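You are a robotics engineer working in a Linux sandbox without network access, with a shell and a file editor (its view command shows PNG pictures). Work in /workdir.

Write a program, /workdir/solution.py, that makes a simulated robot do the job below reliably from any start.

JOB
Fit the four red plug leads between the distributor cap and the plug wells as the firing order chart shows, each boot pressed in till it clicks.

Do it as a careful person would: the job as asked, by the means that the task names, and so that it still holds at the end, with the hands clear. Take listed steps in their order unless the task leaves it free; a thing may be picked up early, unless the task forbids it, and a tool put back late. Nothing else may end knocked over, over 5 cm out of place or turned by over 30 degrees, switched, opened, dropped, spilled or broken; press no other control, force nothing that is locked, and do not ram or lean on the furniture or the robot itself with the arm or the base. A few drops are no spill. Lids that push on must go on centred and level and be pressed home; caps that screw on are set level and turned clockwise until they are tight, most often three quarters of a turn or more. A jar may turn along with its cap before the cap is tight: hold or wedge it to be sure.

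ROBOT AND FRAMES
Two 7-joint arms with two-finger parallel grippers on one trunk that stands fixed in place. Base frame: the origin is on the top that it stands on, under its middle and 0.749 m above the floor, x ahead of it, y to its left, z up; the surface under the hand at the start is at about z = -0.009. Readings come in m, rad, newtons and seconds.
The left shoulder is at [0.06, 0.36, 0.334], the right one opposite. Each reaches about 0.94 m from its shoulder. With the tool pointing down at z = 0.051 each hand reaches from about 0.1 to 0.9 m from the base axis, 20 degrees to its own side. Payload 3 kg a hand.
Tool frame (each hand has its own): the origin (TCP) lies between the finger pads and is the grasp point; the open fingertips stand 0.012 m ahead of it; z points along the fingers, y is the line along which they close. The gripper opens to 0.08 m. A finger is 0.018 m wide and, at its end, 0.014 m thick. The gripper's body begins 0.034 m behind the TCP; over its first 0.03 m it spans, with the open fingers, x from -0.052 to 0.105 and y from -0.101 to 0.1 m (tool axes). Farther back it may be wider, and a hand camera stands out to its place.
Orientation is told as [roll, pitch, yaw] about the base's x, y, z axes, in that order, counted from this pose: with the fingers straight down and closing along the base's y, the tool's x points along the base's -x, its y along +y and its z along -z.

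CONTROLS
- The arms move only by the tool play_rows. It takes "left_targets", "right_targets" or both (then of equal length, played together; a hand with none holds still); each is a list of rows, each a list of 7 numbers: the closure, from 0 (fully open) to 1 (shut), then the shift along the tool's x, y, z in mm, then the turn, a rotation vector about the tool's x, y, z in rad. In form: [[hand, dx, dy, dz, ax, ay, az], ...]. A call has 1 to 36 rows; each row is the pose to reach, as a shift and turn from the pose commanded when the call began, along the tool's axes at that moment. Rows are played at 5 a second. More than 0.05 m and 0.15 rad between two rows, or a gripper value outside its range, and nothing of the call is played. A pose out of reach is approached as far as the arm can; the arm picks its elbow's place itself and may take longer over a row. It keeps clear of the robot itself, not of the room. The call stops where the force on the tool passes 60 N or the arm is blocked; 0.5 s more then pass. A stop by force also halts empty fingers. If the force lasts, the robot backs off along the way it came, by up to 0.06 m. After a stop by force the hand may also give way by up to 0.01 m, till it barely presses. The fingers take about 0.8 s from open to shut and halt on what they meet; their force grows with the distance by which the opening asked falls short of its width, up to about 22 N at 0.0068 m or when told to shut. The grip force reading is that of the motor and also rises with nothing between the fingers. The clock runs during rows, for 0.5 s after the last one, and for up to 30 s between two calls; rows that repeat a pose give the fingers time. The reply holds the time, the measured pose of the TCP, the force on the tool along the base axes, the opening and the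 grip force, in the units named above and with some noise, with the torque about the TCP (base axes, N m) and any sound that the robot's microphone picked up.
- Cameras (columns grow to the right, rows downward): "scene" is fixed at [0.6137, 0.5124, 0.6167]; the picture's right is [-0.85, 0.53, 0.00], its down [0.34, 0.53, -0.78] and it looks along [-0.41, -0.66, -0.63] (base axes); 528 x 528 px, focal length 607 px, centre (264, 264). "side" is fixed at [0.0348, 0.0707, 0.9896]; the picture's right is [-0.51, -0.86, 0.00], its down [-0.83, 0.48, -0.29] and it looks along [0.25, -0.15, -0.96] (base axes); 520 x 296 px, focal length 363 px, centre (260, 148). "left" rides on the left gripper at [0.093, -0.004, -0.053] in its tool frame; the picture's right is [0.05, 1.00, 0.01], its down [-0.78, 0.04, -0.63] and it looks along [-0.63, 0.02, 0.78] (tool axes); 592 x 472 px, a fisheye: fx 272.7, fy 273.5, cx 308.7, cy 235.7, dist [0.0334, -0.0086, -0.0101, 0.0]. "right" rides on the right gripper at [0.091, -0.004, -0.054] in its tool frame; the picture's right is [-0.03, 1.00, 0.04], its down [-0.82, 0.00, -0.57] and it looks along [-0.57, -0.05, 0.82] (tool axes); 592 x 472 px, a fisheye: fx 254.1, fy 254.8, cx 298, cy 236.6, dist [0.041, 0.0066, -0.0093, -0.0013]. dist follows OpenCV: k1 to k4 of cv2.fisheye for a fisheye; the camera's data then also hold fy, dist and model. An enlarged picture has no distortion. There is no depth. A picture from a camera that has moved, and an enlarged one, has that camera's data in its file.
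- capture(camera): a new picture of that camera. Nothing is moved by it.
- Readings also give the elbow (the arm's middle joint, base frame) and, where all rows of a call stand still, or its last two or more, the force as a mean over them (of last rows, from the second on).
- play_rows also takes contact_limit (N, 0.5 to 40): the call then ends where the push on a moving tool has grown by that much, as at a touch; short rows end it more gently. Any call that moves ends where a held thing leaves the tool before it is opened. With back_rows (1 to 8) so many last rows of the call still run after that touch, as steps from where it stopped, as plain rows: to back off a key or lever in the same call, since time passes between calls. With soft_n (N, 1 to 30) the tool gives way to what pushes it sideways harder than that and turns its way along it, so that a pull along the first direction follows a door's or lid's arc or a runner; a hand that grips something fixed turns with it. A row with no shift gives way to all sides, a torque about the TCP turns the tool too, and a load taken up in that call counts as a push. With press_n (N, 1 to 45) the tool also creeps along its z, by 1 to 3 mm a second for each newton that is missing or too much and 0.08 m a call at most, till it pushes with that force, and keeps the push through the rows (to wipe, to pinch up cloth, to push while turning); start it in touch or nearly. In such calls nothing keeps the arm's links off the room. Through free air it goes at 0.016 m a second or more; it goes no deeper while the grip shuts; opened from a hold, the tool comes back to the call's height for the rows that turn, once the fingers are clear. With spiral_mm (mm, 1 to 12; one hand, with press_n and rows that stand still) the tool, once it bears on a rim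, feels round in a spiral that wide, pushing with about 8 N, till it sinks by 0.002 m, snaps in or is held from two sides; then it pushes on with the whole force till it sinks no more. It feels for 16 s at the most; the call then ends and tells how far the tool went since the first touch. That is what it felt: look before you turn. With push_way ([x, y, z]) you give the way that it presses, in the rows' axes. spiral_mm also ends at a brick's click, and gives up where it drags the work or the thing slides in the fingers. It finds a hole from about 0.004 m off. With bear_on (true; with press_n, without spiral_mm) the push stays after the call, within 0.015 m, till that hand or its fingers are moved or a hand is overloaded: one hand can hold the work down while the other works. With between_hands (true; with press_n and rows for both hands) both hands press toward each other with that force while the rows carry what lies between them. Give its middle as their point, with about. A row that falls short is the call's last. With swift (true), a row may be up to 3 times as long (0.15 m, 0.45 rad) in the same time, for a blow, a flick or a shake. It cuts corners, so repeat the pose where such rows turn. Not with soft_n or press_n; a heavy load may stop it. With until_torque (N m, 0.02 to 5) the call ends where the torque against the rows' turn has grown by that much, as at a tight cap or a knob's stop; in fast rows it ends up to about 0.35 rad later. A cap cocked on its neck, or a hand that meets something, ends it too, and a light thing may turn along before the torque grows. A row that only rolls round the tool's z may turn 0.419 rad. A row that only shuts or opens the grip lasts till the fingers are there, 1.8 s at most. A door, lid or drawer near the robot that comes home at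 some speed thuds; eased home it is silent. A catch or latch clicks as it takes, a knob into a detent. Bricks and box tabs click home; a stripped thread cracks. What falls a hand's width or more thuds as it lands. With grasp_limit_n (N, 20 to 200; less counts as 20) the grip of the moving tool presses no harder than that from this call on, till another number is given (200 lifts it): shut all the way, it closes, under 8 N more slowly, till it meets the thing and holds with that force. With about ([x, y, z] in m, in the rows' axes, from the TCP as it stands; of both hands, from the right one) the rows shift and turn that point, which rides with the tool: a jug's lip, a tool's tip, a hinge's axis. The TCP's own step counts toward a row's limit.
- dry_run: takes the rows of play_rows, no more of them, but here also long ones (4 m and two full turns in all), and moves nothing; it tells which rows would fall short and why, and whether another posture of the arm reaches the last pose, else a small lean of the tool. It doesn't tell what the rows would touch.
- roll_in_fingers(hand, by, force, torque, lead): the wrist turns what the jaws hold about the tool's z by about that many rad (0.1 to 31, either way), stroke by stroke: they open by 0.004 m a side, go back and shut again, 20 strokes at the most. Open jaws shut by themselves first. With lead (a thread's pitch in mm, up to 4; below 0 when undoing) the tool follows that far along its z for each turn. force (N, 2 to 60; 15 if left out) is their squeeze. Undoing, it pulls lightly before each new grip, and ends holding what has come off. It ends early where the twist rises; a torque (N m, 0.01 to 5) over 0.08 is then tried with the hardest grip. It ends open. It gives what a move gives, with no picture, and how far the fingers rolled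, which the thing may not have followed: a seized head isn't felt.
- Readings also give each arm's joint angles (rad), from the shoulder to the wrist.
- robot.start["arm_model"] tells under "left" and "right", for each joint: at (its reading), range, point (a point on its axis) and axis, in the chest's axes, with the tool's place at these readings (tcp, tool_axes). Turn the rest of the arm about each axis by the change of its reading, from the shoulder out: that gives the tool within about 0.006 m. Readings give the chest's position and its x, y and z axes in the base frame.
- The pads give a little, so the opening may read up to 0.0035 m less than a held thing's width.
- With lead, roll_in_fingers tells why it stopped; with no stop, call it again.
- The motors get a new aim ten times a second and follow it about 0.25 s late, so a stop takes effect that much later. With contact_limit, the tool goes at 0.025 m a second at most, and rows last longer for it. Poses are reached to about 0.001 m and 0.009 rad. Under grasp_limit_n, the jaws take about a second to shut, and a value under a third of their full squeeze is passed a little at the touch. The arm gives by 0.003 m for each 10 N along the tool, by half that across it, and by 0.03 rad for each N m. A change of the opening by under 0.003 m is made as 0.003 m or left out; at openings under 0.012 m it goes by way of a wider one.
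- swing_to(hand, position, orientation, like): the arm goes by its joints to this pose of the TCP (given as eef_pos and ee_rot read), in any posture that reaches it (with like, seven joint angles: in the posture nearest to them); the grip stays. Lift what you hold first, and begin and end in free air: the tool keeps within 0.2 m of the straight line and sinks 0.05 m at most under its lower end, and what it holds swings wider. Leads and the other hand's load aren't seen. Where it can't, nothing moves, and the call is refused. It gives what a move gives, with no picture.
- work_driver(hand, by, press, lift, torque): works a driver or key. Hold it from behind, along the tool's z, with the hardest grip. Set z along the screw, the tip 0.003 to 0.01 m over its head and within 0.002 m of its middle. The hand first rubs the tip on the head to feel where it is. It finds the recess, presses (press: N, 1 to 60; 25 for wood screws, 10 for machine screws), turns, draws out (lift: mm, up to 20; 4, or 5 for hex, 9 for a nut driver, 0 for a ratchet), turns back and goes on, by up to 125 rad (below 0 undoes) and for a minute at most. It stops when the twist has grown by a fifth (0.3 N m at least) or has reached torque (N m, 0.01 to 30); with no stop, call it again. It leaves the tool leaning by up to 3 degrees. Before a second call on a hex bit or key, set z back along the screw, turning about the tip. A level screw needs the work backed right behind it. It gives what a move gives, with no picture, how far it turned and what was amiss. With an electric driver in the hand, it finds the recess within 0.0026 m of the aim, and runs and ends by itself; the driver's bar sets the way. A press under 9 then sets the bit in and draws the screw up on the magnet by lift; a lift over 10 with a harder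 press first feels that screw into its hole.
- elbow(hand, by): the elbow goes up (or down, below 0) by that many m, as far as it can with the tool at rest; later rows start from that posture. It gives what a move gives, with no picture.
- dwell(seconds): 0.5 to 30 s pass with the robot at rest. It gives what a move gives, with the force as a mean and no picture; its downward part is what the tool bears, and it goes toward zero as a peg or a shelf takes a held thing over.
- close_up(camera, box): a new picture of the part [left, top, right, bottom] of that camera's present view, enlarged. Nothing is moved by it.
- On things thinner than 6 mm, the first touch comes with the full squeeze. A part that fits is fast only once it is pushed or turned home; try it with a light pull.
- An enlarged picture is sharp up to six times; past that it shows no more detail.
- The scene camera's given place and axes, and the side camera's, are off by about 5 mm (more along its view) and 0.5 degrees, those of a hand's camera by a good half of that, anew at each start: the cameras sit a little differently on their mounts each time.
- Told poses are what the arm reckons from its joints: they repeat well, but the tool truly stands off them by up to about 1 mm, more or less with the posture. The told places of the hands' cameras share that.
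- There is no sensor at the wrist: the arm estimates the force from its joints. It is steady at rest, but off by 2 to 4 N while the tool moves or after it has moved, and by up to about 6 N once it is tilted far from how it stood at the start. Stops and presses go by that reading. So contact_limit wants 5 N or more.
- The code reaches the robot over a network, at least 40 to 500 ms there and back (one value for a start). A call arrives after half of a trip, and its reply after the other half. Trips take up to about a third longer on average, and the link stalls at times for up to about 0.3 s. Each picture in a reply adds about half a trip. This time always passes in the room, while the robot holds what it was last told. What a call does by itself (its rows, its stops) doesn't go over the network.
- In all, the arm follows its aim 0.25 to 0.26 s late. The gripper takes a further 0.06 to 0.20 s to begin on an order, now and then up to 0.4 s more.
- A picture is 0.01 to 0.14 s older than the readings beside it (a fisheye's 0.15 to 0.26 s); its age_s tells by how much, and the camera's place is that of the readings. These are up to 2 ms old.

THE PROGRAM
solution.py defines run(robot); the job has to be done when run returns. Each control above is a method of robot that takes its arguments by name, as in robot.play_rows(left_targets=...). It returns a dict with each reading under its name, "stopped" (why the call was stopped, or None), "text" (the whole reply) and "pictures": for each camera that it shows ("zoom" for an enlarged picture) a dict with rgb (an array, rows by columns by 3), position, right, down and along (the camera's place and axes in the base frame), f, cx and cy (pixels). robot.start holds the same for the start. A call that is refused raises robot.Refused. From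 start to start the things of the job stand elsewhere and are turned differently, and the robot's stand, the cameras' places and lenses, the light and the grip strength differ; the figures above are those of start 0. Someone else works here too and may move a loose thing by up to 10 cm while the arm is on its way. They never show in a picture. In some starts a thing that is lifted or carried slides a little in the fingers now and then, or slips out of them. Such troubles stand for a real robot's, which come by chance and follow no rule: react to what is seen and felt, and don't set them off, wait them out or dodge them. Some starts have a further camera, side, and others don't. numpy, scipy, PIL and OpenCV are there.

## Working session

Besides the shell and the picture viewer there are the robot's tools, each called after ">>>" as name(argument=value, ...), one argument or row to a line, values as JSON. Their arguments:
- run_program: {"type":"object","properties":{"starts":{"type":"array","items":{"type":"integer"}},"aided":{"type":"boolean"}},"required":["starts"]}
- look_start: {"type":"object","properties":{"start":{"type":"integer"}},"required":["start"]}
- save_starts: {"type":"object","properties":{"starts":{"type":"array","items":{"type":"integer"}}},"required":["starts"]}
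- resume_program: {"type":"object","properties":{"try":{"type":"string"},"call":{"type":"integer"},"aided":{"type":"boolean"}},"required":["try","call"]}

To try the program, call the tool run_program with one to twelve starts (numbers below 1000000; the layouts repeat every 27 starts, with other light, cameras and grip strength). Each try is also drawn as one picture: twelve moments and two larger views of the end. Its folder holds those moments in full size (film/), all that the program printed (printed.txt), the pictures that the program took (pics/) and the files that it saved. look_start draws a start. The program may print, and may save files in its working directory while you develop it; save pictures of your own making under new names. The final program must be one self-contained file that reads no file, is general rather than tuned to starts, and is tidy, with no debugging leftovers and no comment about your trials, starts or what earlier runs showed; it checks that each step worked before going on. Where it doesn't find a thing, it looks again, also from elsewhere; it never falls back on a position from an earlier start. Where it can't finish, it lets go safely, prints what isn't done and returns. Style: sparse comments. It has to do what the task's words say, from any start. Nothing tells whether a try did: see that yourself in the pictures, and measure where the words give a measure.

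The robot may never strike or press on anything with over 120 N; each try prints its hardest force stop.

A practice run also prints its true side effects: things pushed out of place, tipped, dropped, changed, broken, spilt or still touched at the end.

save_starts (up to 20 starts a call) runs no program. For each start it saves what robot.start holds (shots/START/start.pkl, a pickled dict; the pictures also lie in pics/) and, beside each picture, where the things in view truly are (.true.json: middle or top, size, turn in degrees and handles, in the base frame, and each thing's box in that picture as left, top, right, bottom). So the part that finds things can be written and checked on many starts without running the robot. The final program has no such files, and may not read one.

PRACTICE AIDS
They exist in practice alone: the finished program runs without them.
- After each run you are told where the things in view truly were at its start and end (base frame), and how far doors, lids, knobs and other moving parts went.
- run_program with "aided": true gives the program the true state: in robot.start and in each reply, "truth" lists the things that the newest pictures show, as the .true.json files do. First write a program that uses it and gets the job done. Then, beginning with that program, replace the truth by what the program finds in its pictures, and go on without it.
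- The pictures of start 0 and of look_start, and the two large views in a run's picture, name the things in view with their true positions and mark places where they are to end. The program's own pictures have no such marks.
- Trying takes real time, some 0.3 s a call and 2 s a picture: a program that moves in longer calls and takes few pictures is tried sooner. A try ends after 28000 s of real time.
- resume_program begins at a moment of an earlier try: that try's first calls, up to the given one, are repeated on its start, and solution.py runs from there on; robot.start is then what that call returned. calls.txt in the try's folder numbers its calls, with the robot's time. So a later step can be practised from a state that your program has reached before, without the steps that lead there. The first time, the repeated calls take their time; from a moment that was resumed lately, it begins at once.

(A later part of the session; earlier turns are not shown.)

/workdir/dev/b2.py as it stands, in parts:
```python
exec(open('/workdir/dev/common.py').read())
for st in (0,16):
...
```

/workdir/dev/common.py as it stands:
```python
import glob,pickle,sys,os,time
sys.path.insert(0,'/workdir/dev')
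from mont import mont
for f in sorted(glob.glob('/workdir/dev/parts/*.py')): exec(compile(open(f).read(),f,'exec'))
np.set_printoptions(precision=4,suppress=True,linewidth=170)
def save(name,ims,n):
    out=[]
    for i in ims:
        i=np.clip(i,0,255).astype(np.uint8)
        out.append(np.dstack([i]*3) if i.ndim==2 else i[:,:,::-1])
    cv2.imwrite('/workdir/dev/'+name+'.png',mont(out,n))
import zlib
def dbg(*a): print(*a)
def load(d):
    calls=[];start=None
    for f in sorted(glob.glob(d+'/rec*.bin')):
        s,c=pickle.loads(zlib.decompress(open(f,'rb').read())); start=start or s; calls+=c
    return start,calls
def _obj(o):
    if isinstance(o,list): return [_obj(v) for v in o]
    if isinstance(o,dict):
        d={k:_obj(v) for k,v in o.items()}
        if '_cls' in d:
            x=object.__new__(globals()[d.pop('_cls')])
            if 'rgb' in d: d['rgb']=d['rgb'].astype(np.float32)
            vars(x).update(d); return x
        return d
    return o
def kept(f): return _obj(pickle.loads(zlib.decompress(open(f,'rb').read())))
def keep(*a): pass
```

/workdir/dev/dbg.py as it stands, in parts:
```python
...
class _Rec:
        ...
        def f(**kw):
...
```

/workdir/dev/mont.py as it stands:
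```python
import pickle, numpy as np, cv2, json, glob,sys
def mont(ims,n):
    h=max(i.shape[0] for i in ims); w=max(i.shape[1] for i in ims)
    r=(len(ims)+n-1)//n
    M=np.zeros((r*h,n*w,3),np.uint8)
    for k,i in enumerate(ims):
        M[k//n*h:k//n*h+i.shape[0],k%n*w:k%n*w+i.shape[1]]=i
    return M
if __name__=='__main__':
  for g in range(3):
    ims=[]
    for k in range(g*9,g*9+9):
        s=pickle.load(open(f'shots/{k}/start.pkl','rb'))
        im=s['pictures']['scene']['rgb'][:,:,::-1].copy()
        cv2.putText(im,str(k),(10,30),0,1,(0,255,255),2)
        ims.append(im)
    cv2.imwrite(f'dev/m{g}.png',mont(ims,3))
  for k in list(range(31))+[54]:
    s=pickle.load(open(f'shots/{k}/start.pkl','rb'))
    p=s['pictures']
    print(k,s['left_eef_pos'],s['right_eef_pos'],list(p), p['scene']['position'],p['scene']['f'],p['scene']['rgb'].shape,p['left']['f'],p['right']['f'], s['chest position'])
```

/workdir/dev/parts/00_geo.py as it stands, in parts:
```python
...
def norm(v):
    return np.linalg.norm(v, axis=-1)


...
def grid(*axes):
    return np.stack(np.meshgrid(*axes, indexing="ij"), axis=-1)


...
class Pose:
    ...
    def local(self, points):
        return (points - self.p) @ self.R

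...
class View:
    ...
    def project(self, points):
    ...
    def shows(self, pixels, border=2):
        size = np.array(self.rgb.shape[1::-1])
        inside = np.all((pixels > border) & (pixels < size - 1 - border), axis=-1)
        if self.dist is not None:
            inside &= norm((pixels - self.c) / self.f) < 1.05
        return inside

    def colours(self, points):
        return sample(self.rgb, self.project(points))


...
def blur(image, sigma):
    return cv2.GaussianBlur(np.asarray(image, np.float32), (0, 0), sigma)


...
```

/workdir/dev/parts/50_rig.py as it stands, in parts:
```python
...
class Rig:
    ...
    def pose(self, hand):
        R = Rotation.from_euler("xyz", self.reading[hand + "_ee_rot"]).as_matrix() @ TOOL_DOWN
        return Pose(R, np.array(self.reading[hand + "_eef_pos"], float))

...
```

>>> run_program(
  starts=[0,1,2,3,9,10,13,15,16,21,22,26],
  aided=true,
)

```text
start 0: the program ran to its end; ended at 102 s after 61 calls; force stops 0; side effects: none; picture: runs/009_start0/film.png
truly, at the start (base frame, m): plug lead middle [0.203, -0.009, -0.004]; short lead boot middle [0.225, 0.207, -0.001], turned -6.0 degrees; long lead boot middle [0.178, -0.238, 0.001], turned -6.0 degrees; plug lead middle [0.219, -0.115, -0.004]; short lead boot middle [0.254, 0.1, -0.001], turned -9.0 degrees; long lead boot middle [0.182, -0.342, 0.001], turned -9.0 degrees; plug lead middle [0.276, -0.168, -0.002]; short lead boot middle [0.295, 0.047, -0.001], turned 5.0 degrees; long lead boot middle [0.285, -0.395, 0.001], turned 11.0 degrees; plug lead middle [0.309, -0.009, -0.001]; short lead boot middle [0.4, 0.185, -0.001], turned -33.0 degrees; long lead boot middle [0.26, -0.232, 0.01], turned 0.0 degrees;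 firing order chart middle [0.591, -0.137, 0.121], turned -103.0 degrees; shimmed tappet middle [0.42, -0.525, 0.004], turned -53.0 degrees; shimmed tappet middle [0.306, -0.536, 0.004], turned -110.0 degrees; shimmed tappet middle [0.244, -0.484, 0.004], turned -127.0 degrees
truly, at the end (base frame, m): plug lead middle [0.203, -0.009, -0.004]; short lead boot middle [0.225, 0.207, -0.001], turned -6.0 degrees; long lead boot middle [0.178, -0.238, 0.001], turned -6.0 degrees; plug lead middle [0.219, -0.115, -0.004]; short lead boot middle [0.254, 0.1, -0.001], turned -9.0 degrees; long lead boot middle [0.182, -0.342, 0.001], turned -9.0 degrees; plug lead middle [0.276, -0.168, -0.002]; short lead boot middle [0.295, 0.047, -0.001], turned 5.0 degrees; long lead boot middle [0.285, -0.395, 0.001], turned 11.0 degrees; plug lead middle [0.309, -0.009, -0.001]; short lead boot middle [0.4, 0.185, -0.001], turned -33.0 degrees; long lead boot middle [0.26, -0.232, 0.01], turned 0.0 degrees; firing order chart middle [0.591, -0.137, 0.121], turned -103.0 degrees; camshaft middle [0.295, -0.616, 0.034], turned 171.0 degrees; shimmed tappet middle [0.306, -0.536, 0.004], turned -110.0 degrees; shimmed tappet middle [0.42, -0.525, 0.004], turned -53.0 degrees
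0.995 0.997 [ 0.4037 -0.1356 -0.0125]

start 1: the program ran to its end; ended at 71 s after 59 calls; force stops 0; side effects: none; picture: runs/009_start1/film.png
truly, at the start (base frame, m): plug lead middle [0.169, 0.145, 0.001]; short lead boot middle [0.19, 0.361, 0.004], turned -6.0 degrees; long lead boot middle [0.143, -0.084, 0.006], turned -6.0 degrees; plug lead middle [0.271, 0.138, 0.004]; short lead boot middle [0.334, 0.346, 0.004], turned -18.0 degrees; long lead boot middle [0.206, -0.083, 0.006], turned -26.0 degrees; plug lead middle [0.252, 0.029, 0.001]; short lead boot middle [0.227, 0.244, 0.004], turned 3.0 degrees; long lead boot middle [0.274, -0.198, 0.006], turned -1.0 degrees; plug lead middle [0.329, -0.003, 0.001]; short lead boot middle [0.337, 0.214, 0.004], turned -2.0 degrees; long lead boot middle [0.318, -0.233, 0.006], turned -2.0 degrees; firing order chart middle [0.625, 0.2, 0.134], turned -75.0 degrees; shimmed tappet middle [0.432, -0.29, 0.009], turned -40.0 degrees; shimmed tappet middle [0.496, -0.342, 0.009], turned -124.0 degrees; shimmed tappet middle [0.377, -0.315, 0.009], turned -133.0 degrees
truly, at the end (base frame, m): plug lead middle [0.169, 0.145, 0.001]; short lead boot middle [0.19, 0.361, 0.004], turned -6.0 degrees; long lead boot middle [0.143, -0.084, 0.006], turned -6.0 degrees; plug lead middle [0.271, 0.138, 0.004]; short lead boot middle [0.334, 0.346, 0.004], turned -18.0 degrees; long lead boot middle [0.206, -0.083, 0.006], turned -26.0 degrees; plug lead middle [0.252, 0.029, 0.001]; short lead boot middle [0.227, 0.244, 0.004], turned 3.0 degrees; long lead boot middle [0.274, -0.198, 0.006], turned -1.0 degrees; plug lead middle [0.329, -0.003, 0.001]; short lead boot middle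 [0.337, 0.214, 0.004], turned -2.0 degrees; long lead boot middle [0.318, -0.233, 0.006], turned -2.0 degrees; firing order chart middle [0.625, 0.2, 0.134], turned -75.0 degrees; camshaft middle [0.408, -0.429, 0.036], turned -178.0 degrees
1.005 0.999 [ 0.4255  0.0641 -0.0077]

start 2: the program ran to its end; ended at 83 s after 63 calls; force stops 0; side effects: none; picture: runs/009_start2/film.png
truly, at the start (base frame, m): plug lead middle [0.153, -0.122, -0.002]; short lead boot middle [0.096, 0.091, 0.001], turned 15.0 degrees; long lead boot middle [0.214, -0.351, 0.004], turned 15.0 degrees; plug lead middle [0.22, 0.069, 0.001]; short lead boot middle [0.203, 0.29, 0.001], turned 4.0 degrees; long lead boot middle [0.227, -0.167, 0.004], turned -4.0 degrees; plug lead middle [0.243, -0.031, -0.002]; short lead boot middle [0.136, 0.161, 0.001], turned 36.0 degrees; long lead boot middle [0.304, -0.256, 0.004], turned 7.0 degrees; plug lead middle [0.292, -0.031, -0.002]; short lead boot middle [0.235, 0.183, 0.001], turned 14.0 degrees; long lead boot middle [0.352, -0.26, 0.004], turned 15.0 degrees; firing order chart middle [0.591, 0.049, 0.124], turned -86.0 degrees; shimmed tappet middle [0.544, -0.382, 0.005], turned -34.0 degrees; camshaft middle [0.473, -0.505, 0.035], turned -167.0 degrees; shimmed tappet middle [0.448, -0.419, 0.005], turned -86.0 degrees
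truly, at the end (base frame, m): plug lead middle [0.153, -0.122, -0.002]; short lead boot middle [0.096, 0.091, 0.001], turned 15.0 degrees; long lead boot middle [0.214, -0.351, 0.004], turned 15.0 degrees; plug lead middle [0.22, 0.069, 0.001]; short lead boot middle [0.203, 0.29, 0.001], turned 4.0 degrees; long lead boot middle [0.227, -0.167, 0.004], turned -4.0 degrees; plug lead middle [0.243, -0.031, -0.002]; short lead boot middle [0.136, 0.161, 0.001], turned 36.0 degrees; long lead boot middle [0.304, -0.256, 0.004], turned 7.0 degrees; plug lead middle [0.292, -0.031, -0.002]; short lead boot middle [0.235, 0.183, 0.001], turned 14.0 degrees; long lead boot middle [0.352, -0.26, 0.004], turned 15.0 degrees; firing order chart middle [0.591, 0.049, 0.124], turned -86.0 degrees; camshaft middle [0.473, -0.505, 0.035], turned -167.0 degrees
1.17 1.161 [ 0.3869 -0.0198 -0.0126]

start 3: the program ran to its end; ended at 80 s after 58 calls; force stops 0; side effects: none; picture: runs/009_start3/film.png
truly, at the start (base frame, m): plug lead middle [0.162, -0.103, 0.003]; short lead boot middle [0.137, 0.116, 0.005], turned 6.0 degrees; long lead boot middle [0.187, -0.335, 0.008], turned 6.0 degrees; plug lead middle [0.238, 0.092, 0.005]; short lead boot middle [0.247, 0.311, 0.005], turned 0.0 degrees; long lead boot middle [0.2, -0.137, 0.008], turned -24.0 degrees; plug lead middle [0.237, -0.062, 0.003]; short lead boot middle [0.189, 0.152, 0.005], turned 13.0 degrees; long lead boot middle [0.287, -0.289, 0.008], turned 12.0 degrees; plug lead middle [0.31, -0.086, 0.003]; short lead boot middle [0.268, 0.13, 0.005], turned 11.0 degrees; long lead boot middle [0.353, -0.315, 0.008], turned 11.0 degrees; shimmed tappet middle [0.515, -0.326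, 0.01], turned -67.0 degrees; shimmed tappet middle [0.474, -0.372, 0.01], turned -93.0 degrees; camshaft middle [0.486, -0.475, 0.036], turned -165.0 degrees; shimmed tappet middle [0.405, -0.389, 0.01], turned -94.0 degrees
truly, at the end (base frame, m): plug lead middle [0.162, -0.103, 0.003]; short lead boot middle [0.137, 0.116, 0.005], turned 6.0 degrees; long lead boot middle [0.187, -0.335, 0.008], turned 6.0 degrees; plug lead middle [0.238, 0.092, 0.005]; short lead boot middle [0.247, 0.311, 0.005], turned 0.0 degrees; long lead boot middle [0.2, -0.137, 0.008], turned -24.0 degrees; plug lead middle [0.237, -0.062, 0.003]; short lead boot middle [0.189, 0.152, 0.005], turned 13.0 degrees; long lead boot middle [0.287, -0.289, 0.008], turned 12.0 degrees; plug lead middle [0.31, -0.086, 0.003]; short lead boot middle [0.268, 0.13, 0.005], turned 11.0 degrees; long lead boot middle [0.353, -0.315, 0.008], turned 11.0 degrees; firing order chart middle [0.616, 0.0, 0.134], turned -83.0 degrees
1.101 1.09 [ 0.3924  0.0088 -0.0066]

start 9: the program ran to its end; ended at 75 s after 59 calls; force stops 0; side effects: none; picture: runs/009_start9/film.png
truly, at the start (base frame, m): plug lead middle [0.177, 0.082, -0.004]; short lead boot middle [0.168, 0.301, -0.002], turned 2.0 degrees; long lead boot middle [0.187, -0.15, 0.001], turned 2.0 degrees; plug lead middle [0.218, 0.105, -0.002]; short lead boot middle [0.216, 0.324, -0.002], turned -2.0 degrees; long lead boot middle [0.227, -0.127, 0.001], turned -176.0 degrees; plug lead middle [0.259, -0.014, -0.004]; short lead boot middle [0.278, 0.205, -0.002], turned -5.0 degrees; long lead boot middle [0.239, -0.245, 0.001], turned -4.0 degrees; plug lead middle [0.334, 0.091, -0.004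]; short lead boot middle [0.333, 0.31, -0.002], turned 0.0 degrees; long lead boot middle [0.334, -0.142, 0.001], turned 0.0 degrees; shimmed tappet middle [0.536, -0.324, 0.003], turned -108.0 degrees; firing order chart middle [0.633, -0.002, 0.123], turned -91.0 degrees; shimmed tappet middle [0.495, -0.37, 0.003], turned -56.0 degrees; camshaft middle [0.438, -0.473, 0.028], turned -175.0 degrees
truly, at the end (base frame, m): plug lead middle [0.177, 0.082, -0.004]; short lead boot middle [0.168, 0.301, -0.002], turned 2.0 degrees; long lead boot middle [0.187, -0.15, 0.001], turned 2.0 degrees; plug lead middle [0.218, 0.105, -0.002]; short lead boot middle [0.216, 0.324, -0.002], turned -2.0 degrees; long lead boot middle [0.227, -0.127, 0.001], turned -176.0 degrees; plug lead middle [0.259, -0.014, -0.004]; short lead boot middle [0.278, 0.205, -0.002], turned -5.0 degrees; long lead boot middle [0.239, -0.245, 0.001], turned -4.0 degrees; plug lead middle [0.334, 0.091, -0.004]; short lead boot middle [0.333, 0.31, -0.002], turned 0.0 degrees; long lead boot middle [0.334, -0.142, 0.001], turned 0.0 degrees; firing order chart middle [0.633, -0.002, 0.123], turned -91.0 degrees; camshaft middle [0.438, -0.473, 0.028], turned -175.0 degrees
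1.094 1.063 [ 0.4297  0.0195 -0.013 ]

start 10: the program ran to its end; ended at 78 s after 62 calls; force stops 0; side effects: none; picture: runs/009_start10/film.png
truly, at the start (base frame, m): plug lead middle [0.178, 0.276, -0.001]; short lead boot middle [0.18, 0.493, 0.002], turned -1.0 degrees; long lead boot middle [0.175, 0.045, 0.004], turned -1.0 degrees; plug lead middle [0.247, 0.254, -0.001]; short lead boot middle [0.27, 0.47, 0.002], turned -6.0 degrees; long lead boot middle [0.221, 0.025, 0.004], turned -6.0 degrees; plug lead middle [0.286, 0.083, 0.002]; short lead boot middle [0.286, 0.298, 0.003], turned 173.0 degrees; long lead boot middle [0.356, -0.13, 0.004], turned 30.0 degrees; plug lead middle [0.338, 0.265, -0.001]; short lead boot middle [0.369, 0.481, 0.002], turned -6.0 degrees; long lead boot middle [0.303, 0.038, 0.004], turned -7.0 degrees; firing order chart middle [0.626, 0.11, 0.137], turned -96.0 degrees; shimmed tappet middle [0.433, -0.124, 0.007], turned -42.0 degrees
truly, at the end (base frame, m): plug lead middle [0.178, 0.276, -0.001]; short lead boot middle [0.18, 0.493, 0.002], turned -1.0 degrees; long lead boot middle [0.175, 0.045, 0.004], turned -1.0 degrees; plug lead middle [0.247, 0.254, -0.001]; short lead boot middle [0.27, 0.47, 0.002], turned -6.0 degrees; long lead boot middle [0.221, 0.025, 0.004], turned -6.0 degrees; plug lead middle [0.286, 0.083, 0.002]; short lead boot middle [0.286, 0.298, 0.003], turned 173.0 degrees; long lead boot middle [0.356, -0.13, 0.004], turned 30.0 degrees; plug lead middle [0.338, 0.265, -0.001]; short lead boot middle [0.369, 0.481, 0.002], turned -6.0 degrees; long lead boot middle [0.303, 0.038, 0.004], turned -7.0 degrees; firing order chart middle [0.626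, 0.11, 0.137], turned -96.0 degrees; cam bearing cap middle [0.279, -0.675, 0.004], turned -92.0 degrees; cylinder head leaflet middle [0.592, -0.508, 0.127], turned -96.0 degrees
1.029 1.012 [ 0.4234  0.2315 -0.009 ]

start 13: the program ran to its end; ended at 105 s after 62 calls; force stops 0; side effects: none; picture: runs/009_start13/film.png
truly, at the start (base frame, m): plug lead middle [0.208, 0.017, -0.003]; short lead boot middle [0.219, 0.237, 0.0], turned -3.0 degrees; long lead boot middle [0.195, -0.218, 0.003], turned -3.0 degrees; plug lead middle [0.248, -0.062, -0.002]; short lead boot middle [0.204, 0.153, 0.008], turned 16.0 degrees; long lead boot middle [0.298, -0.292, 0.003], turned 13.0 degrees; plug lead middle [0.298, -0.05, -0.003]; short lead boot middle [0.255, 0.167, 0.0], turned 11.0 degrees; long lead boot middle [0.344, -0.28, 0.003], turned 11.0 degrees; plug lead middle [0.34, -0.008, -0.003]; short lead boot middle [0.292, 0.207, 0.0], turned 12.0 degrees; long lead boot middle [0.39, -0.238, 0.003], turned 12.0 degrees; firing order chart middle [0.626, 0.049, 0.134], turned -78.0 degrees; shimmed tappet middle [0.476, -0.373, 0.005], turned -58.0 degrees; shimmed tappet middle [0.392, -0.423, 0.005], turned -51.0 degrees; shimmed tappet middle [0.343, -0.39, 0.005], turned -67.0 degrees
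truly, at the end (base frame, m): plug lead middle [0.208, 0.017, -0.003]; short lead boot middle [0.219, 0.237, 0.0], turned -3.0 degrees; long lead boot middle [0.195, -0.218, 0.003], turned -3.0 degrees; plug lead middle [0.248, -0.062, -0.002]; short lead boot middle [0.204, 0.153, 0.008], turned 16.0 degrees; long lead boot middle [0.298, -0.292, 0.003], turned 13.0 degrees; plug lead middle [0.298, -0.05, -0.003]; short lead boot middle [0.255, 0.167, 0.0], turned 11.0 degrees; long lead boot middle [0.344, -0.28, 0.003], turned 11.0 degrees; plug lead middle [0.34, -0.008, -0.003]; short lead boot middle [0.292, 0.207, 0.0], turned 12.0 degrees; long lead boot middle [0.39, -0.238, 0.003], turned 12.0 degrees; firing order chart middle [0.626, 0.049, 0.134], turned -78.0 degrees
1.156 1.141 [ 0.4302 -0.0186 -0.0121]

start 15: the program ran to its end; ended at 73 s after 60 calls; force stops 0; side effects: none; picture: runs/009_start15/film.png
truly, at the start (base frame, m): plug lead middle [0.161, 0.049, 0.0]; short lead boot middle [0.197, 0.267, 0.004], turned -9.0 degrees; long lead boot middle [0.123, -0.184, 0.006], turned -9.0 degrees; plug lead middle [0.245, 0.064, 0.0]; short lead boot middle [0.279, 0.282, 0.004], turned -9.0 degrees; long lead boot middle [0.212, -0.169, 0.006], turned -8.0 degrees; plug lead middle [0.25, -0.103, 0.001]; short lead boot middle [0.251, 0.117, 0.011], turned 12.0 degrees; long lead boot middle [0.248, -0.339, 0.006], turned -1.0 degrees; plug lead middle [0.314, -0.048, 0.0]; short lead boot middle [0.316, 0.173, 0.004], turned 0.0 degrees; long lead boot middle [0.313, -0.284, 0.006], turned 0.0 degrees; firing order chart middle [0.617, 0.053, 0.137], turned -99.0 degrees; shimmed tappet middle [0.429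, -0.394, 0.008], turned -118.0 degrees; shimmed tappet middle [0.398, -0.452, 0.008], turned -52.0 degrees; camshaft middle [0.356, -0.534, 0.038], turned 178.0 degrees
truly, at the end (base frame, m): plug lead middle [0.161, 0.049, 0.0]; short lead boot middle [0.197, 0.267, 0.004], turned -9.0 degrees; long lead boot middle [0.123, -0.184, 0.006], turned -9.0 degrees; plug lead middle [0.245, 0.064, 0.0]; short lead boot middle [0.279, 0.282, 0.004], turned -9.0 degrees; long lead boot middle [0.212, -0.169, 0.006], turned -8.0 degrees; plug lead middle [0.25, -0.103, 0.001]; short lead boot middle [0.251, 0.117, 0.011], turned 12.0 degrees; long lead boot middle [0.248, -0.339, 0.006], turned -1.0 degrees; plug lead middle [0.314, -0.048, 0.0]; short lead boot middle [0.316, 0.173, 0.004], turned 0.0 degrees; long lead boot middle [0.313, -0.284, 0.006], turned 0.0 degrees; firing order chart middle [0.617, 0.053, 0.137], turned -99.0 degrees; camshaft middle [0.356, -0.534, 0.038], turned 178.0 degrees
1.177 1.156 [ 0.3984 -0.0427 -0.0095]

start 16: the program ran to its end; ended at 60 s after 55 calls; force stops 0; side effects: none; picture: runs/009_start16/film.png
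truly, at the start (base frame, m): plug lead middle [0.169, 0.021, -0.001]; short lead boot middle [0.216, 0.236, 0.002], turned -13.0 degrees; long lead boot middle [0.117, -0.208, 0.005], turned -13.0 degrees; plug lead middle [0.237, -0.067, -0.001]; short lead boot middle [0.272, 0.15, 0.002], turned -9.0 degrees; long lead boot middle [0.199, -0.299, 0.005], turned -9.0 degrees; plug lead middle [0.233, 0.081, 0.005]; short lead boot middle [0.374, 0.251, 0.003], turned 145.0 degrees; long lead boot middle [0.071, -0.09, 0.005], turned -47.0 degrees; plug lead middle [0.284, -0.077, 0.001]; short lead boot middle [0.325, 0.14, 0.003], turned -19.0 degrees; long lead boot middle [0.224, -0.304, 0.006], turned 166.0 degrees; firing order chart middle [0.617, -0.061, 0.133], turned -101.0 degrees; shimmed tappet middle [0.408, -0.447, 0.008], turned -75.0 degrees; camshaft middle [0.31, -0.56, 0.035], turned 171.0 degrees; shimmed tappet middle [0.319, -0.491, 0.008], turned -121.0 degrees
truly, at the end (base frame, m): plug lead middle [0.169, 0.021, -0.001]; short lead boot middle [0.216, 0.236, 0.002], turned -13.0 degrees; long lead boot middle [0.117, -0.208, 0.005], turned -13.0 degrees; plug lead middle [0.237, -0.067, -0.001]; short lead boot middle [0.272, 0.15, 0.002], turned -9.0 degrees; long lead boot middle [0.199, -0.299, 0.005], turned -9.0 degrees; plug lead middle [0.233, 0.081, 0.005]; short lead boot middle [0.374, 0.251, 0.003], turned 145.0 degrees; long lead boot middle [0.071, -0.09, 0.005], turned -47.0 degrees; plug lead middle [0.284, -0.077, 0.001]; short lead boot middle [0.325, 0.14, 0.003], turned -19.0 degrees; long lead boot middle [0.224, -0.304, 0.006], turned 166.0 degrees; firing order chart middle [0.617, -0.061, 0.133], turned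 -101.0 degrees; shimmed tappet middle [0.408, -0.447, 0.008], turned -75.0 degrees; shimmed tappet middle [0.275, -0.442, 0.008], turned -149.0 degrees; shimmed tappet middle [0.319, -0.491, 0.008], turned -121.0 degrees
1.159 1.129 [ 0.416  -0.0783 -0.0107]
CRASH ^^^^^^^^^^^^^^^^
  File "solution.py", line 574, in swing
    self.swing(hand, q, depth - 1)
    ~~~~~~~~~~^^^^^^^^^^^^^^^^^^^^
  File "solution.py", line 568, in swing
    raise Trouble("a move was refused: %s" % refusal)
<run_path>.Trouble: a move was refused: it found no way there; nothing moved

start 21: the program ran to its end; ended at 86 s after 62 calls; force stops 0; side effects: none; picture: runs/009_start21/film.png
truly, at the start (base frame, m): plug lead middle [0.194, 0.077, 0.003]; short lead boot middle [0.245, 0.29, 0.006], turned -13.0 degrees; long lead boot middle [0.14, -0.15, 0.008], turned -13.0 degrees; plug lead middle [0.257, 0.212, 0.003]; short lead boot middle [0.276, 0.431, 0.006], turned -5.0 degrees; long lead boot middle [0.237, -0.02, 0.008], turned -5.0 degrees; plug lead middle [0.324, 0.071, 0.003]; short lead boot middle [0.307, 0.29, 0.006], turned 4.0 degrees; long lead boot middle [0.342, -0.162, 0.008], turned 5.0 degrees; plug lead middle [0.37, 0.263, 0.003]; short lead boot middle [0.39, 0.482, 0.006], turned -5.0 degrees; long lead boot middle [0.354, 0.03, 0.008], turned -4.0 degrees; firing order chart middle [0.671, 0.193, 0.125], turned -87.0 degrees; shimmed tappet middle [0.476, -0.191, 0.011], turned -110.0 degrees
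truly, at the end (base frame, m): plug lead middle [0.194, 0.077, 0.003]; short lead boot middle [0.245, 0.29, 0.006], turned -13.0 degrees; long lead boot middle [0.14, -0.15, 0.008], turned -13.0 degrees; plug lead middle [0.257, 0.212, 0.003]; short lead boot middle [0.276, 0.431, 0.006], turned -5.0 degrees; long lead boot middle [0.237, -0.02, 0.008], turned -5.0 degrees; plug lead middle [0.324, 0.071, 0.003]; short lead boot middle [0.307, 0.29, 0.006], turned 4.0 degrees; long lead boot middle [0.342, -0.162, 0.008], turned 5.0 degrees; plug lead middle [0.37, 0.263, 0.003]; short lead boot middle [0.39, 0.482, 0.006], turned -5.0 degrees; long lead boot middle [0.354, 0.03, 0.008], turned -4.0 degrees; firing order chart middle [0.671, 0.193, 0.125], turned -87.0 degrees
1.114 1.087 [ 0.4399  0.1568 -0.0069]

start 22: the program ran to its end; ended at 70 s after 59 calls; force stops 0; side effects: none; picture: runs/009_start22/film.png
truly, at the start (base frame, m): plug lead middle [0.118, 0.017, -0.004]; short lead boot middle [0.025, 0.215, -0.001], turned 25.0 degrees; long lead boot middle [0.214, -0.192, 0.001], turned 25.0 degrees; plug lead middle [0.182, -0.073, -0.004]; short lead boot middle [0.09, 0.125, -0.001], turned 22.0 degrees; long lead boot middle [0.286, -0.279, 0.001], turned 27.0 degrees; plug lead middle [0.228, -0.05, -0.004]; short lead boot middle [0.121, 0.14, -0.001], turned 29.0 degrees; long lead boot middle [0.34, -0.252, 0.001], turned 29.0 degrees; plug lead middle [0.204, 0.062, -0.004]; short lead boot middle [0.085, 0.245, -0.001], turned 33.0 degrees; long lead boot middle [0.329, -0.133, 0.001], turned 33.0 degrees; firing order chart middle [0.555, 0.083, 0.116], turned -65.0 degrees; shimmed tappet middle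 [0.454, -0.318, 0.004], turned -103.0 degrees; shimmed tappet middle [0.504, -0.287, 0.004], turned -29.0 degrees; camshaft middle [0.556, -0.401, 0.029], turned -150.0 degrees
truly, at the end (base frame, m): plug lead middle [0.118, 0.017, -0.004]; short lead boot middle [0.025, 0.215, -0.001], turned 25.0 degrees; long lead boot middle [0.214, -0.192, 0.001], turned 25.0 degrees; plug lead middle [0.182, -0.073, -0.004]; short lead boot middle [0.09, 0.125, -0.001], turned 22.0 degrees; long lead boot middle [0.286, -0.279, 0.001], turned 27.0 degrees; plug lead middle [0.228, -0.05, -0.004]; short lead boot middle [0.121, 0.14, -0.001], turned 29.0 degrees; long lead boot middle [0.34, -0.252, 0.001], turned 29.0 degrees; plug lead middle [0.204, 0.062, -0.004]; short lead boot middle [0.085, 0.245, -0.001], turned 33.0 degrees; long lead boot middle [0.329, -0.133, 0.001], turned 33.0 degrees; firing order chart middle [0.555, 0.083, 0.116], turned -65.0 degrees
1.047 1.034 [ 0.3336  0.0389 -0.0139]

start 26: the program ran to its end; ended at 80 s after 59 calls; force stops 0; side effects: none; picture: runs/009_start26/film.png
truly, at the start (base frame, m): plug lead middle [0.253, -0.274, -0.005]; short lead boot middle [0.124, -0.099, -0.002], turned 36.0 degrees; long lead boot middle [0.389, -0.46, 0.0], turned 36.0 degrees; plug lead middle [0.19, -0.098, -0.005]; short lead boot middle [0.07, 0.083, -0.002], turned 33.0 degrees; long lead boot middle [0.317, -0.291, 0.0], turned 33.0 degrees; plug lead middle [0.269, -0.176, -0.005]; short lead boot middle [0.152, 0.008, -0.002], turned 33.0 degrees; long lead boot middle [0.393, -0.37, 0.0], turned 33.0 degrees; plug lead middle [0.321, -0.146, -0.005]; short lead boot middle [0.189, 0.026,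 -0.002], turned 37.0 degrees; long lead boot middle [0.46, -0.33, 0.0], turned 37.0 degrees; firing order chart middle [0.508, 0.076, 0.12], turned -65.0 degrees; shimmed tappet middle [0.477, -0.5, 0.003], turned -6.0 degrees; shimmed tappet middle [0.431, -0.558, 0.003], turned -49.0 degrees; shimmed tappet middle [0.544, -0.392, 0.003], turned -50.0 degrees
truly, at the end (base frame, m): plug lead middle [0.253, -0.274, -0.005]; short lead boot middle [0.124, -0.099, -0.002], turned 36.0 degrees; long lead boot middle [0.389, -0.46, 0.0], turned 36.0 degrees; plug lead middle [0.19, -0.098, -0.005]; short lead boot middle [0.07, 0.083, -0.002], turned 33.0 degrees; long lead boot middle [0.317, -0.291, 0.0], turned 33.0 degrees; plug lead middle [0.269, -0.176, -0.005]; short lead boot middle [0.152, 0.008, -0.002], turned 33.0 degrees; long lead boot middle [0.393, -0.37, 0.0], turned 33.0 degrees; plug lead middle [0.321, -0.146, -0.005]; short lead boot middle [0.189, 0.026, -0.002], turned 37.0 degrees; long lead boot middle [0.46, -0.33, 0.0], turned 37.0 degrees; firing order chart middle [0.508, 0.076, 0.12], turned -65.0 degrees; shimmed tappet middle [0.431, -0.558, 0.003], turned -49.0 degrees
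1.005 1.01 [ 0.3823 -0.0874 -0.0142]
```

```bash
cd /workdir; grep -h -B3 -A1 REFUSED runs/009_start16/dbg.txt | cut -c1-170| head -12; grep -c REFUSED runs/009_*/dbg.txt | tr '\n' ' '; grep -h '\]\] \[' runs/009_*/dbg.txt | sed 's/.*\]\] //' | cut -c1-110; cat > dev/b4.py <<'E'
exec(open('/workdir/dev/common.py').read())
IM=[]
for st in (0,1,2,3,9,10,13,15,16,21,22,26):
    d='runs/009_start%d/'%st
    S=kept(d+'data.bin')['stand']; s,c=load(d)
    L=[t for t in s['truth'] if 'long' in t['name']]; Sh=[t for t in s['truth'] if 'short' in t['name']]
    h=S.pose.local(S.holes)/S.scale
    print(st,round(S.scale,3),L[0]['size'],Sh[0]['size'],'ratio %.3f'%(L[0]['size'][2]/.07/S.scale),'table %.4f'%S.table,'true %.4f'%(min(t['centre'][2]-t['size'][0]/2 for t in L)),h[0],h[3,1],h[4], 'len %.3f'%(norm(np.subtract(L[0]['centre'],Sh[0]['centre']))-L[0]['size'][2]/2-Sh[0]['size'][2]/2))
    if st in(0,2,13): IM+=[255*(v.rgb/255)**.6 for v in kept(d+'boots.bin')]
save('v',[cv2.resize(i,(440,440)) for i in IM],4)
E
python3 dev/b4.py
```

```text
#50 swing_to left 54.5 [0.3297, 0.5802, 0.4398] F [-0.2, -0.8, -1.5] w 0.08 q [-0.36 -0.7  -0.25  2.42 -0.16  1.41 -0.52] dq 0.01
#51 swing_to right 56.9 [0.4804, -0.0599, 0.2653] F [0.0, -1.7, -3.1] w 0.08 q [ 1.04  0.22 -0.67  2.03  0.73  1.43 -0.15] dq 0.07
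#52 swing_to right 58.8 [0.5134, -0.0888, 0.2292] F [1.7, 1.4, -2.7] w 0.08 q [ 1.65  0.01 -1.18  2.46  1.52  0.57 -0.98] dq 0.07
#53 swing_to REFUSED it found no way there; nothing moved
#54 swing_to right 60.2 [0.4373, -0.1871, 0.1412] F [2.0, 2.0, -2.5] w 0.08 q [ 1.92 -0.05 -1.4   2.68  1.91  0.18 -1.38] dq 0.09
#55 swing_to REFUSED it found no way there; nothing moved
Traceback (most recent call last):
runs/009_start0/dbg.txt:0 runs/009_start1/dbg.txt:0 runs/009_start10/dbg.txt:0 runs/009_start13/dbg.txt:0 runs/009_start15/dbg.txt:0 runs/009_start16/dbg.txt:2 runs/009_start2/dbg.txt:0 runs/009_start21/dbg.txt:0 runs/009_start22/dbg.txt:0 runs/009_start26/dbg.txt:0 runs/009_start3/dbg.txt:0 runs/009_start9/dbg.txt:0 [ 0.0007  0.0013 -0.0031  0.004   0.0002  0.0036  0.0033  0.0018 -0.0028  0.0018  0.0011  0.0018] 0.4105777594
[-0.0018 -0.0003 -0.0012  0.0004 -0.0003 -0.0022  0.0027 -0.0005 -0.0025 -0.0002  0.001  -0.002 ] 0.8796604850
[-0.001   0.0014 -0.0053  0.0004  0.0012 -0.0004  0.0087  0.0037  0.0062  0.0021 -0.0022  0.0014] 0.9726063356
[ 0.0031  0.0012 -0.0031 -0.0003  0.0001 -0.0039 -0.0053 -0.0014  0.0012  0.0024  0.0039  0.0054] 0.8567500591
[ 0.0071 -0.0059 -0.0036  0.0008 -0.0011  0.0078 -0.0013  0.0031 -0.002  -0.0002  0.004  -0.0031] 1.5703684612
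[ 0.0004  0.0003  0.0016  0.0024  0.0014  0.0084 -0.0025  0.0067 -0.0025  0.0009  0.0034 -0.0049] 0.9477632243
[ 0.0006  0.0029 -0.0042  0.0004  0.0019  0.0031  0.      0.      0.0073  0.0007 -0.0009 -0.0028] 1.0470962041
[ 0.0001 -0.0012  0.0014  0.0026  0.0004  0.0076  0.0014  0.0048 -0.0004  0.0007  0.0009 -0.0045] 1.4105461108
[ 0.0035  0.0021 -0.0045 -0.0013  0.0013  0.0025  0.0036 -0.0032 -0.0017  0.0032  0.0024  0.0001] 1.4906270137
[-0.0027  0.0073 -0.0029  0.0013  0.0001  0.0016  0.0018 -0.0004  0.0015 -0.0021 -0.0024 -0.0003] 1.0585361971
[ 0.0032  0.0006  0.0001 -0.0016  0.0025 -0.0003 -0.0013 -0.0022 -0.0044  0.002  -0.0008  0.003 ] 0.8082507265
[-0.0004 -0.0026 -0.0028  0.0034 -0.0008  0.0064  0.0005 -0.0024 -0.0019 -0.0015  0.0026  0.004 ] 1.0452286131
0 0.997 [0.02, 0.02, 0.07] [0.016, 0.016, 0.044] ratio 1.003 table -0.0125 true -0.0090 [ 0.     -0.0015  0.0653] -0.14635528684675525 [-0.0209  0.1258  0.0816] len 0.390
1 0.999 [0.02, 0.02, 0.071] [0.016, 0.016, 0.045] ratio 1.015 table -0.0077 true -0.0040 [ 0.0001 -0.0015  0.0652] -0.1463317446146648 [-0.0209  0.1258  0.0819] len 0.389
2 1.161 [0.024, 0.024, 0.082] [0.018, 0.018, 0.052] ratio 1.009 table -0.0126 true -0.0080 [-0.     -0.0015  0.0653] -0.14634501245311335 [-0.0209  0.1258  0.0817] len 0.390
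3 1.09 [0.022, 0.022, 0.077] [0.017, 0.017, 0.049] ratio 1.009 table -0.0066 true -0.0030 [-0.     -0.0015  0.0653] -0.14626607474146164 [-0.0209  0.1259  0.0812] len 0.391
9 1.063 [0.022, 0.022, 0.075] [0.017, 0.017, 0.047] ratio 1.008 table -0.0130 true -0.0100 [-0.     -0.0015  0.0654] -0.14632242593391487 [-0.021   0.1258  0.0815] len 0.390
10 1.012 [0.021, 0.021, 0.071] [0.016, 0.016, 0.045] ratio 1.002 table -0.0090 true -0.0065 [ 0.     -0.0015  0.0652] -0.1463393122136297 [-0.0209  0.1258  0.0816] len 0.390
13 1.141 [0.023, 0.023, 0.081] [0.018, 0.018, 0.051] ratio 1.015 table -0.0121 true -0.0085 [-0.0001 -0.0015  0.0654] -0.14634292301937107 [-0.0209  0.1258  0.0815] len 0.390
15 1.156 [0.024, 0.024, 0.082] [0.018, 0.018, 0.052] ratio 1.013 table -0.0095 true -0.0060 [-0.     -0.0016  0.0653] -0.14630162852777037 [-0.021   0.1258  0.0814] len 0.390
16 1.129 [0.023, 0.023, 0.08] [0.018, 0.018, 0.051] ratio 1.013 table -0.0107 true -0.0065 [ 0.     -0.0013  0.0653] -0.14644951377261312 [-0.0209  0.1258  0.0817] len 0.389
21 1.087 [0.022, 0.022, 0.077] [0.017, 0.017, 0.048] ratio 1.012 table -0.0069 true -0.0030 [-0.     -0.0015  0.0653] -0.14636505098446004 [-0.0209  0.1258  0.0816] len 0.390
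22 1.034 [0.021, 0.021, 0.073] [0.016, 0.016, 0.046] ratio 1.009 table -0.0139 true -0.0095 [ 0.     -0.0015  0.0653] -0.14638137231863974 [-0.021   0.1258  0.0815] len 0.389
26 1.01 [0.021, 0.021, 0.071] [0.016, 0.016, 0.045] ratio 1.004 table -0.0142 true -0.0105 [-0.     -0.0015  0.0651] -0.14636587747753885 [-0.0209  0.1258  0.0819] len 0.390
```

View /workdir/dev/v.png

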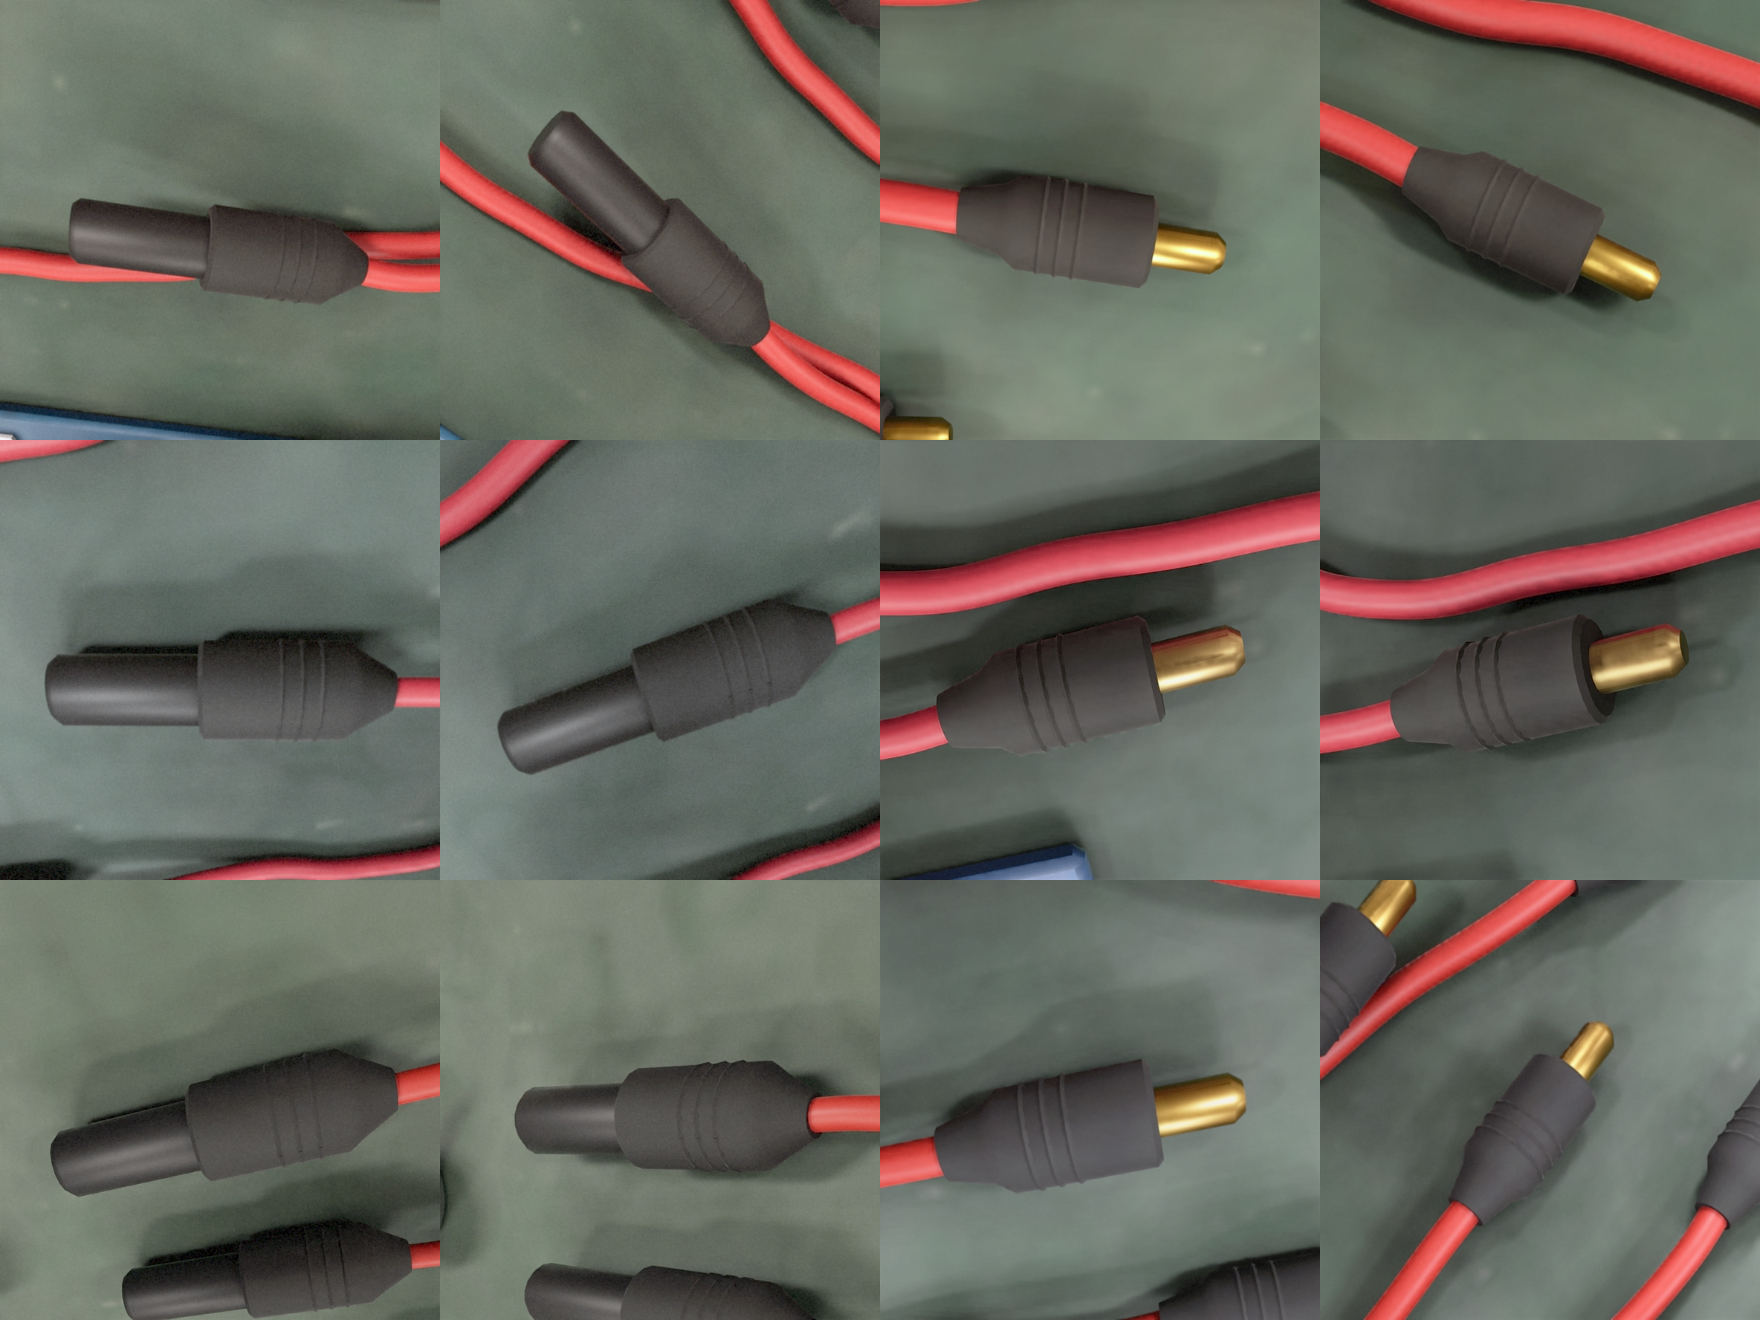

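```bash
cd /workdir && cat > dev/b5.py <<'E'
exec(open('/workdir/dev/common.py').read())
for st in (0,1,2,3,9,10,13,15,16,21,22,26):
    d='runs/009_start%d/'%st
    D=kept(d+'data.bin'); S=D['stand']; s,c=load(d)
    B=np.array([t['centre'] for t in s['truth'] if 'boot' in t['name']])
    for v in D['scan'][3::6]:
        v.rgb=blur(v.rgb,1)
        g=grid(np.arange(.1,.3,.01),np.arange(-.3,.3,.01),[S.table]).reshape(-1,3); g=g[v.shows(v.project(g))]
        b=np.median(v.colours(g),0)
        p=(B[:,None]+grid([-.003,0,.003],[-.003,0,.003],[0]).reshape(-1,3)).reshape(-1,3); p=p[v.shows(v.project(p))]
        r=v.colours(p)
        red=v.rgb[...,0]-v.rgb[...,1:].max(-1)
        cab=np.median(v.rgb[red>np.percentile(red,99.3)],0)
        cap=np.median(v.colours(S.holes[4:].mean(0)+grid([-.008,0,.008],[-.008,0,.008],[-.016]).reshape(-1,3)),0)
        print(st,v.camera[0],int(v.f[0]),'bench',b.round(),'boot',np.median(r,0).round(),r.std(0).round()[1],'cable',cab.round(),'cap',cap.round())
D=kept('runs/009_start2/data.bin')
save('v',[cv2.resize(v.rgb,(480,480)) for v in D['scan'][1::2]+D['chart'][1:]+D['scan'][:1]],4)
E
python3 dev/b5.py
```

```text
0 r 343 bench [67. 69. 56.] boot [43. 39. 34.] 5.0 cable [224.  66.  62.] cap [111.  52.  65.]
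0 l 374 bench [65. 70. 57.] boot [37. 33. 30.] 5.0 cable [218.  58.  54.] cap [103.  40.  55.]
1 r 396 bench [52. 53. 49.] boot [29. 29. 30.] 6.0 cable [202.  58.  52.] cap [87. 40. 50.]
1 l 352 bench [64. 63. 52.] boot [34. 32. 31.] 7.0 cable [235.  67.  54.] cap [98. 28. 36.]
2 r 343 bench [65. 72. 68.] boot [46. 46. 45.] 7.0 cable [204.  70.  78.] cap [135.  87.  79.]
2 l 342 bench [67. 70. 66.] boot [42. 41. 39.] 9.0 cable [207.  71.  79.] cap [126.  72.  63.]
3 r 355 bench [77. 79. 62.] boot [50. 43. 40.] 6.0 cable [207.  74.  66.] cap [131.  72.  69.]
3 l 354 bench [82. 93. 75.] boot [45. 43. 38.] 8.0 cable [224.  87.  80.] cap [142.  82.  80.]
9 r 399 bench [54. 62. 53.] boot [45. 45. 43.] 4.0 cable [205.  74.  54.] cap [112.  64.  46.]
9 l 395 bench [52. 52. 52.] boot [42. 39. 42.] 4.0 cable [202.  63.  52.] cap [99. 39. 27.]
10 r 342 bench [78. 84. 71.] boot [47. 43. 43.] 5.0 cable [236.  71.  69.] cap [145.  69.  44.]
10 l 393 bench [ 96. 103.  88.] boot [45. 42. 40.] 4.0 cable [238.  75.  73.] cap [150.  55.  22.]
13 r 368 bench [63. 68. 52.] boot [38. 36. 34.] 4.0 cable [196.  53.  45.] cap [131.  66.  50.]
13 l 341 bench [76. 81. 74.] boot [41. 40. 43.] 6.0 cable [215.  66.  64.] cap [144.  65.  55.]
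15 r 382 bench [56. 54. 54.] boot [37. 33. 35.] 5.0 cable [185.  53.  54.] cap [114.  61.  69.]
15 l 375 bench [56. 59. 58.] boot [36. 33. 34.] 6.0 cable [191.  52.  52.] cap [107.  42.  46.]
16 r 346 bench [60. 67. 64.] boot [36. 36. 39.] 8.0 cable [192.  69.  66.] cap [87. 58. 46.]
16 l 375 bench [69. 74. 72.] boot [37. 36. 40.] 8.0 cable [215.  71.  70.] cap [100.  56.  45.]
21 r 352 bench [60. 75. 68.] boot [37. 37. 36.] 6.0 cable [194.  73.  66.] cap [87. 53. 47.]
21 l 343 bench [82. 93. 87.] boot [44. 42. 41.] 7.0 cable [217.  85.  77.] cap [119.  67.  61.]
22 r 364 bench [66. 72. 68.] boot [47. 45. 48.] 4.0 cable [228.  78.  85.] cap [104.  47.  45.]
22 l 397 bench [57. 68. 61.] boot [39. 41. 40.] 4.0 cable [211.  71.  73.] cap [104.  65.  61.]
26 r 341 bench [59. 69. 59.] boot [34. 36. 34.] 3.0 cable [168.  64.  58.] cap [74. 41. 48.]
26 l 353 bench [62. 76. 59.] boot [37. 39. 35.] 4.0 cable [179.  70.  59.] cap [106.  62.  69.]
```

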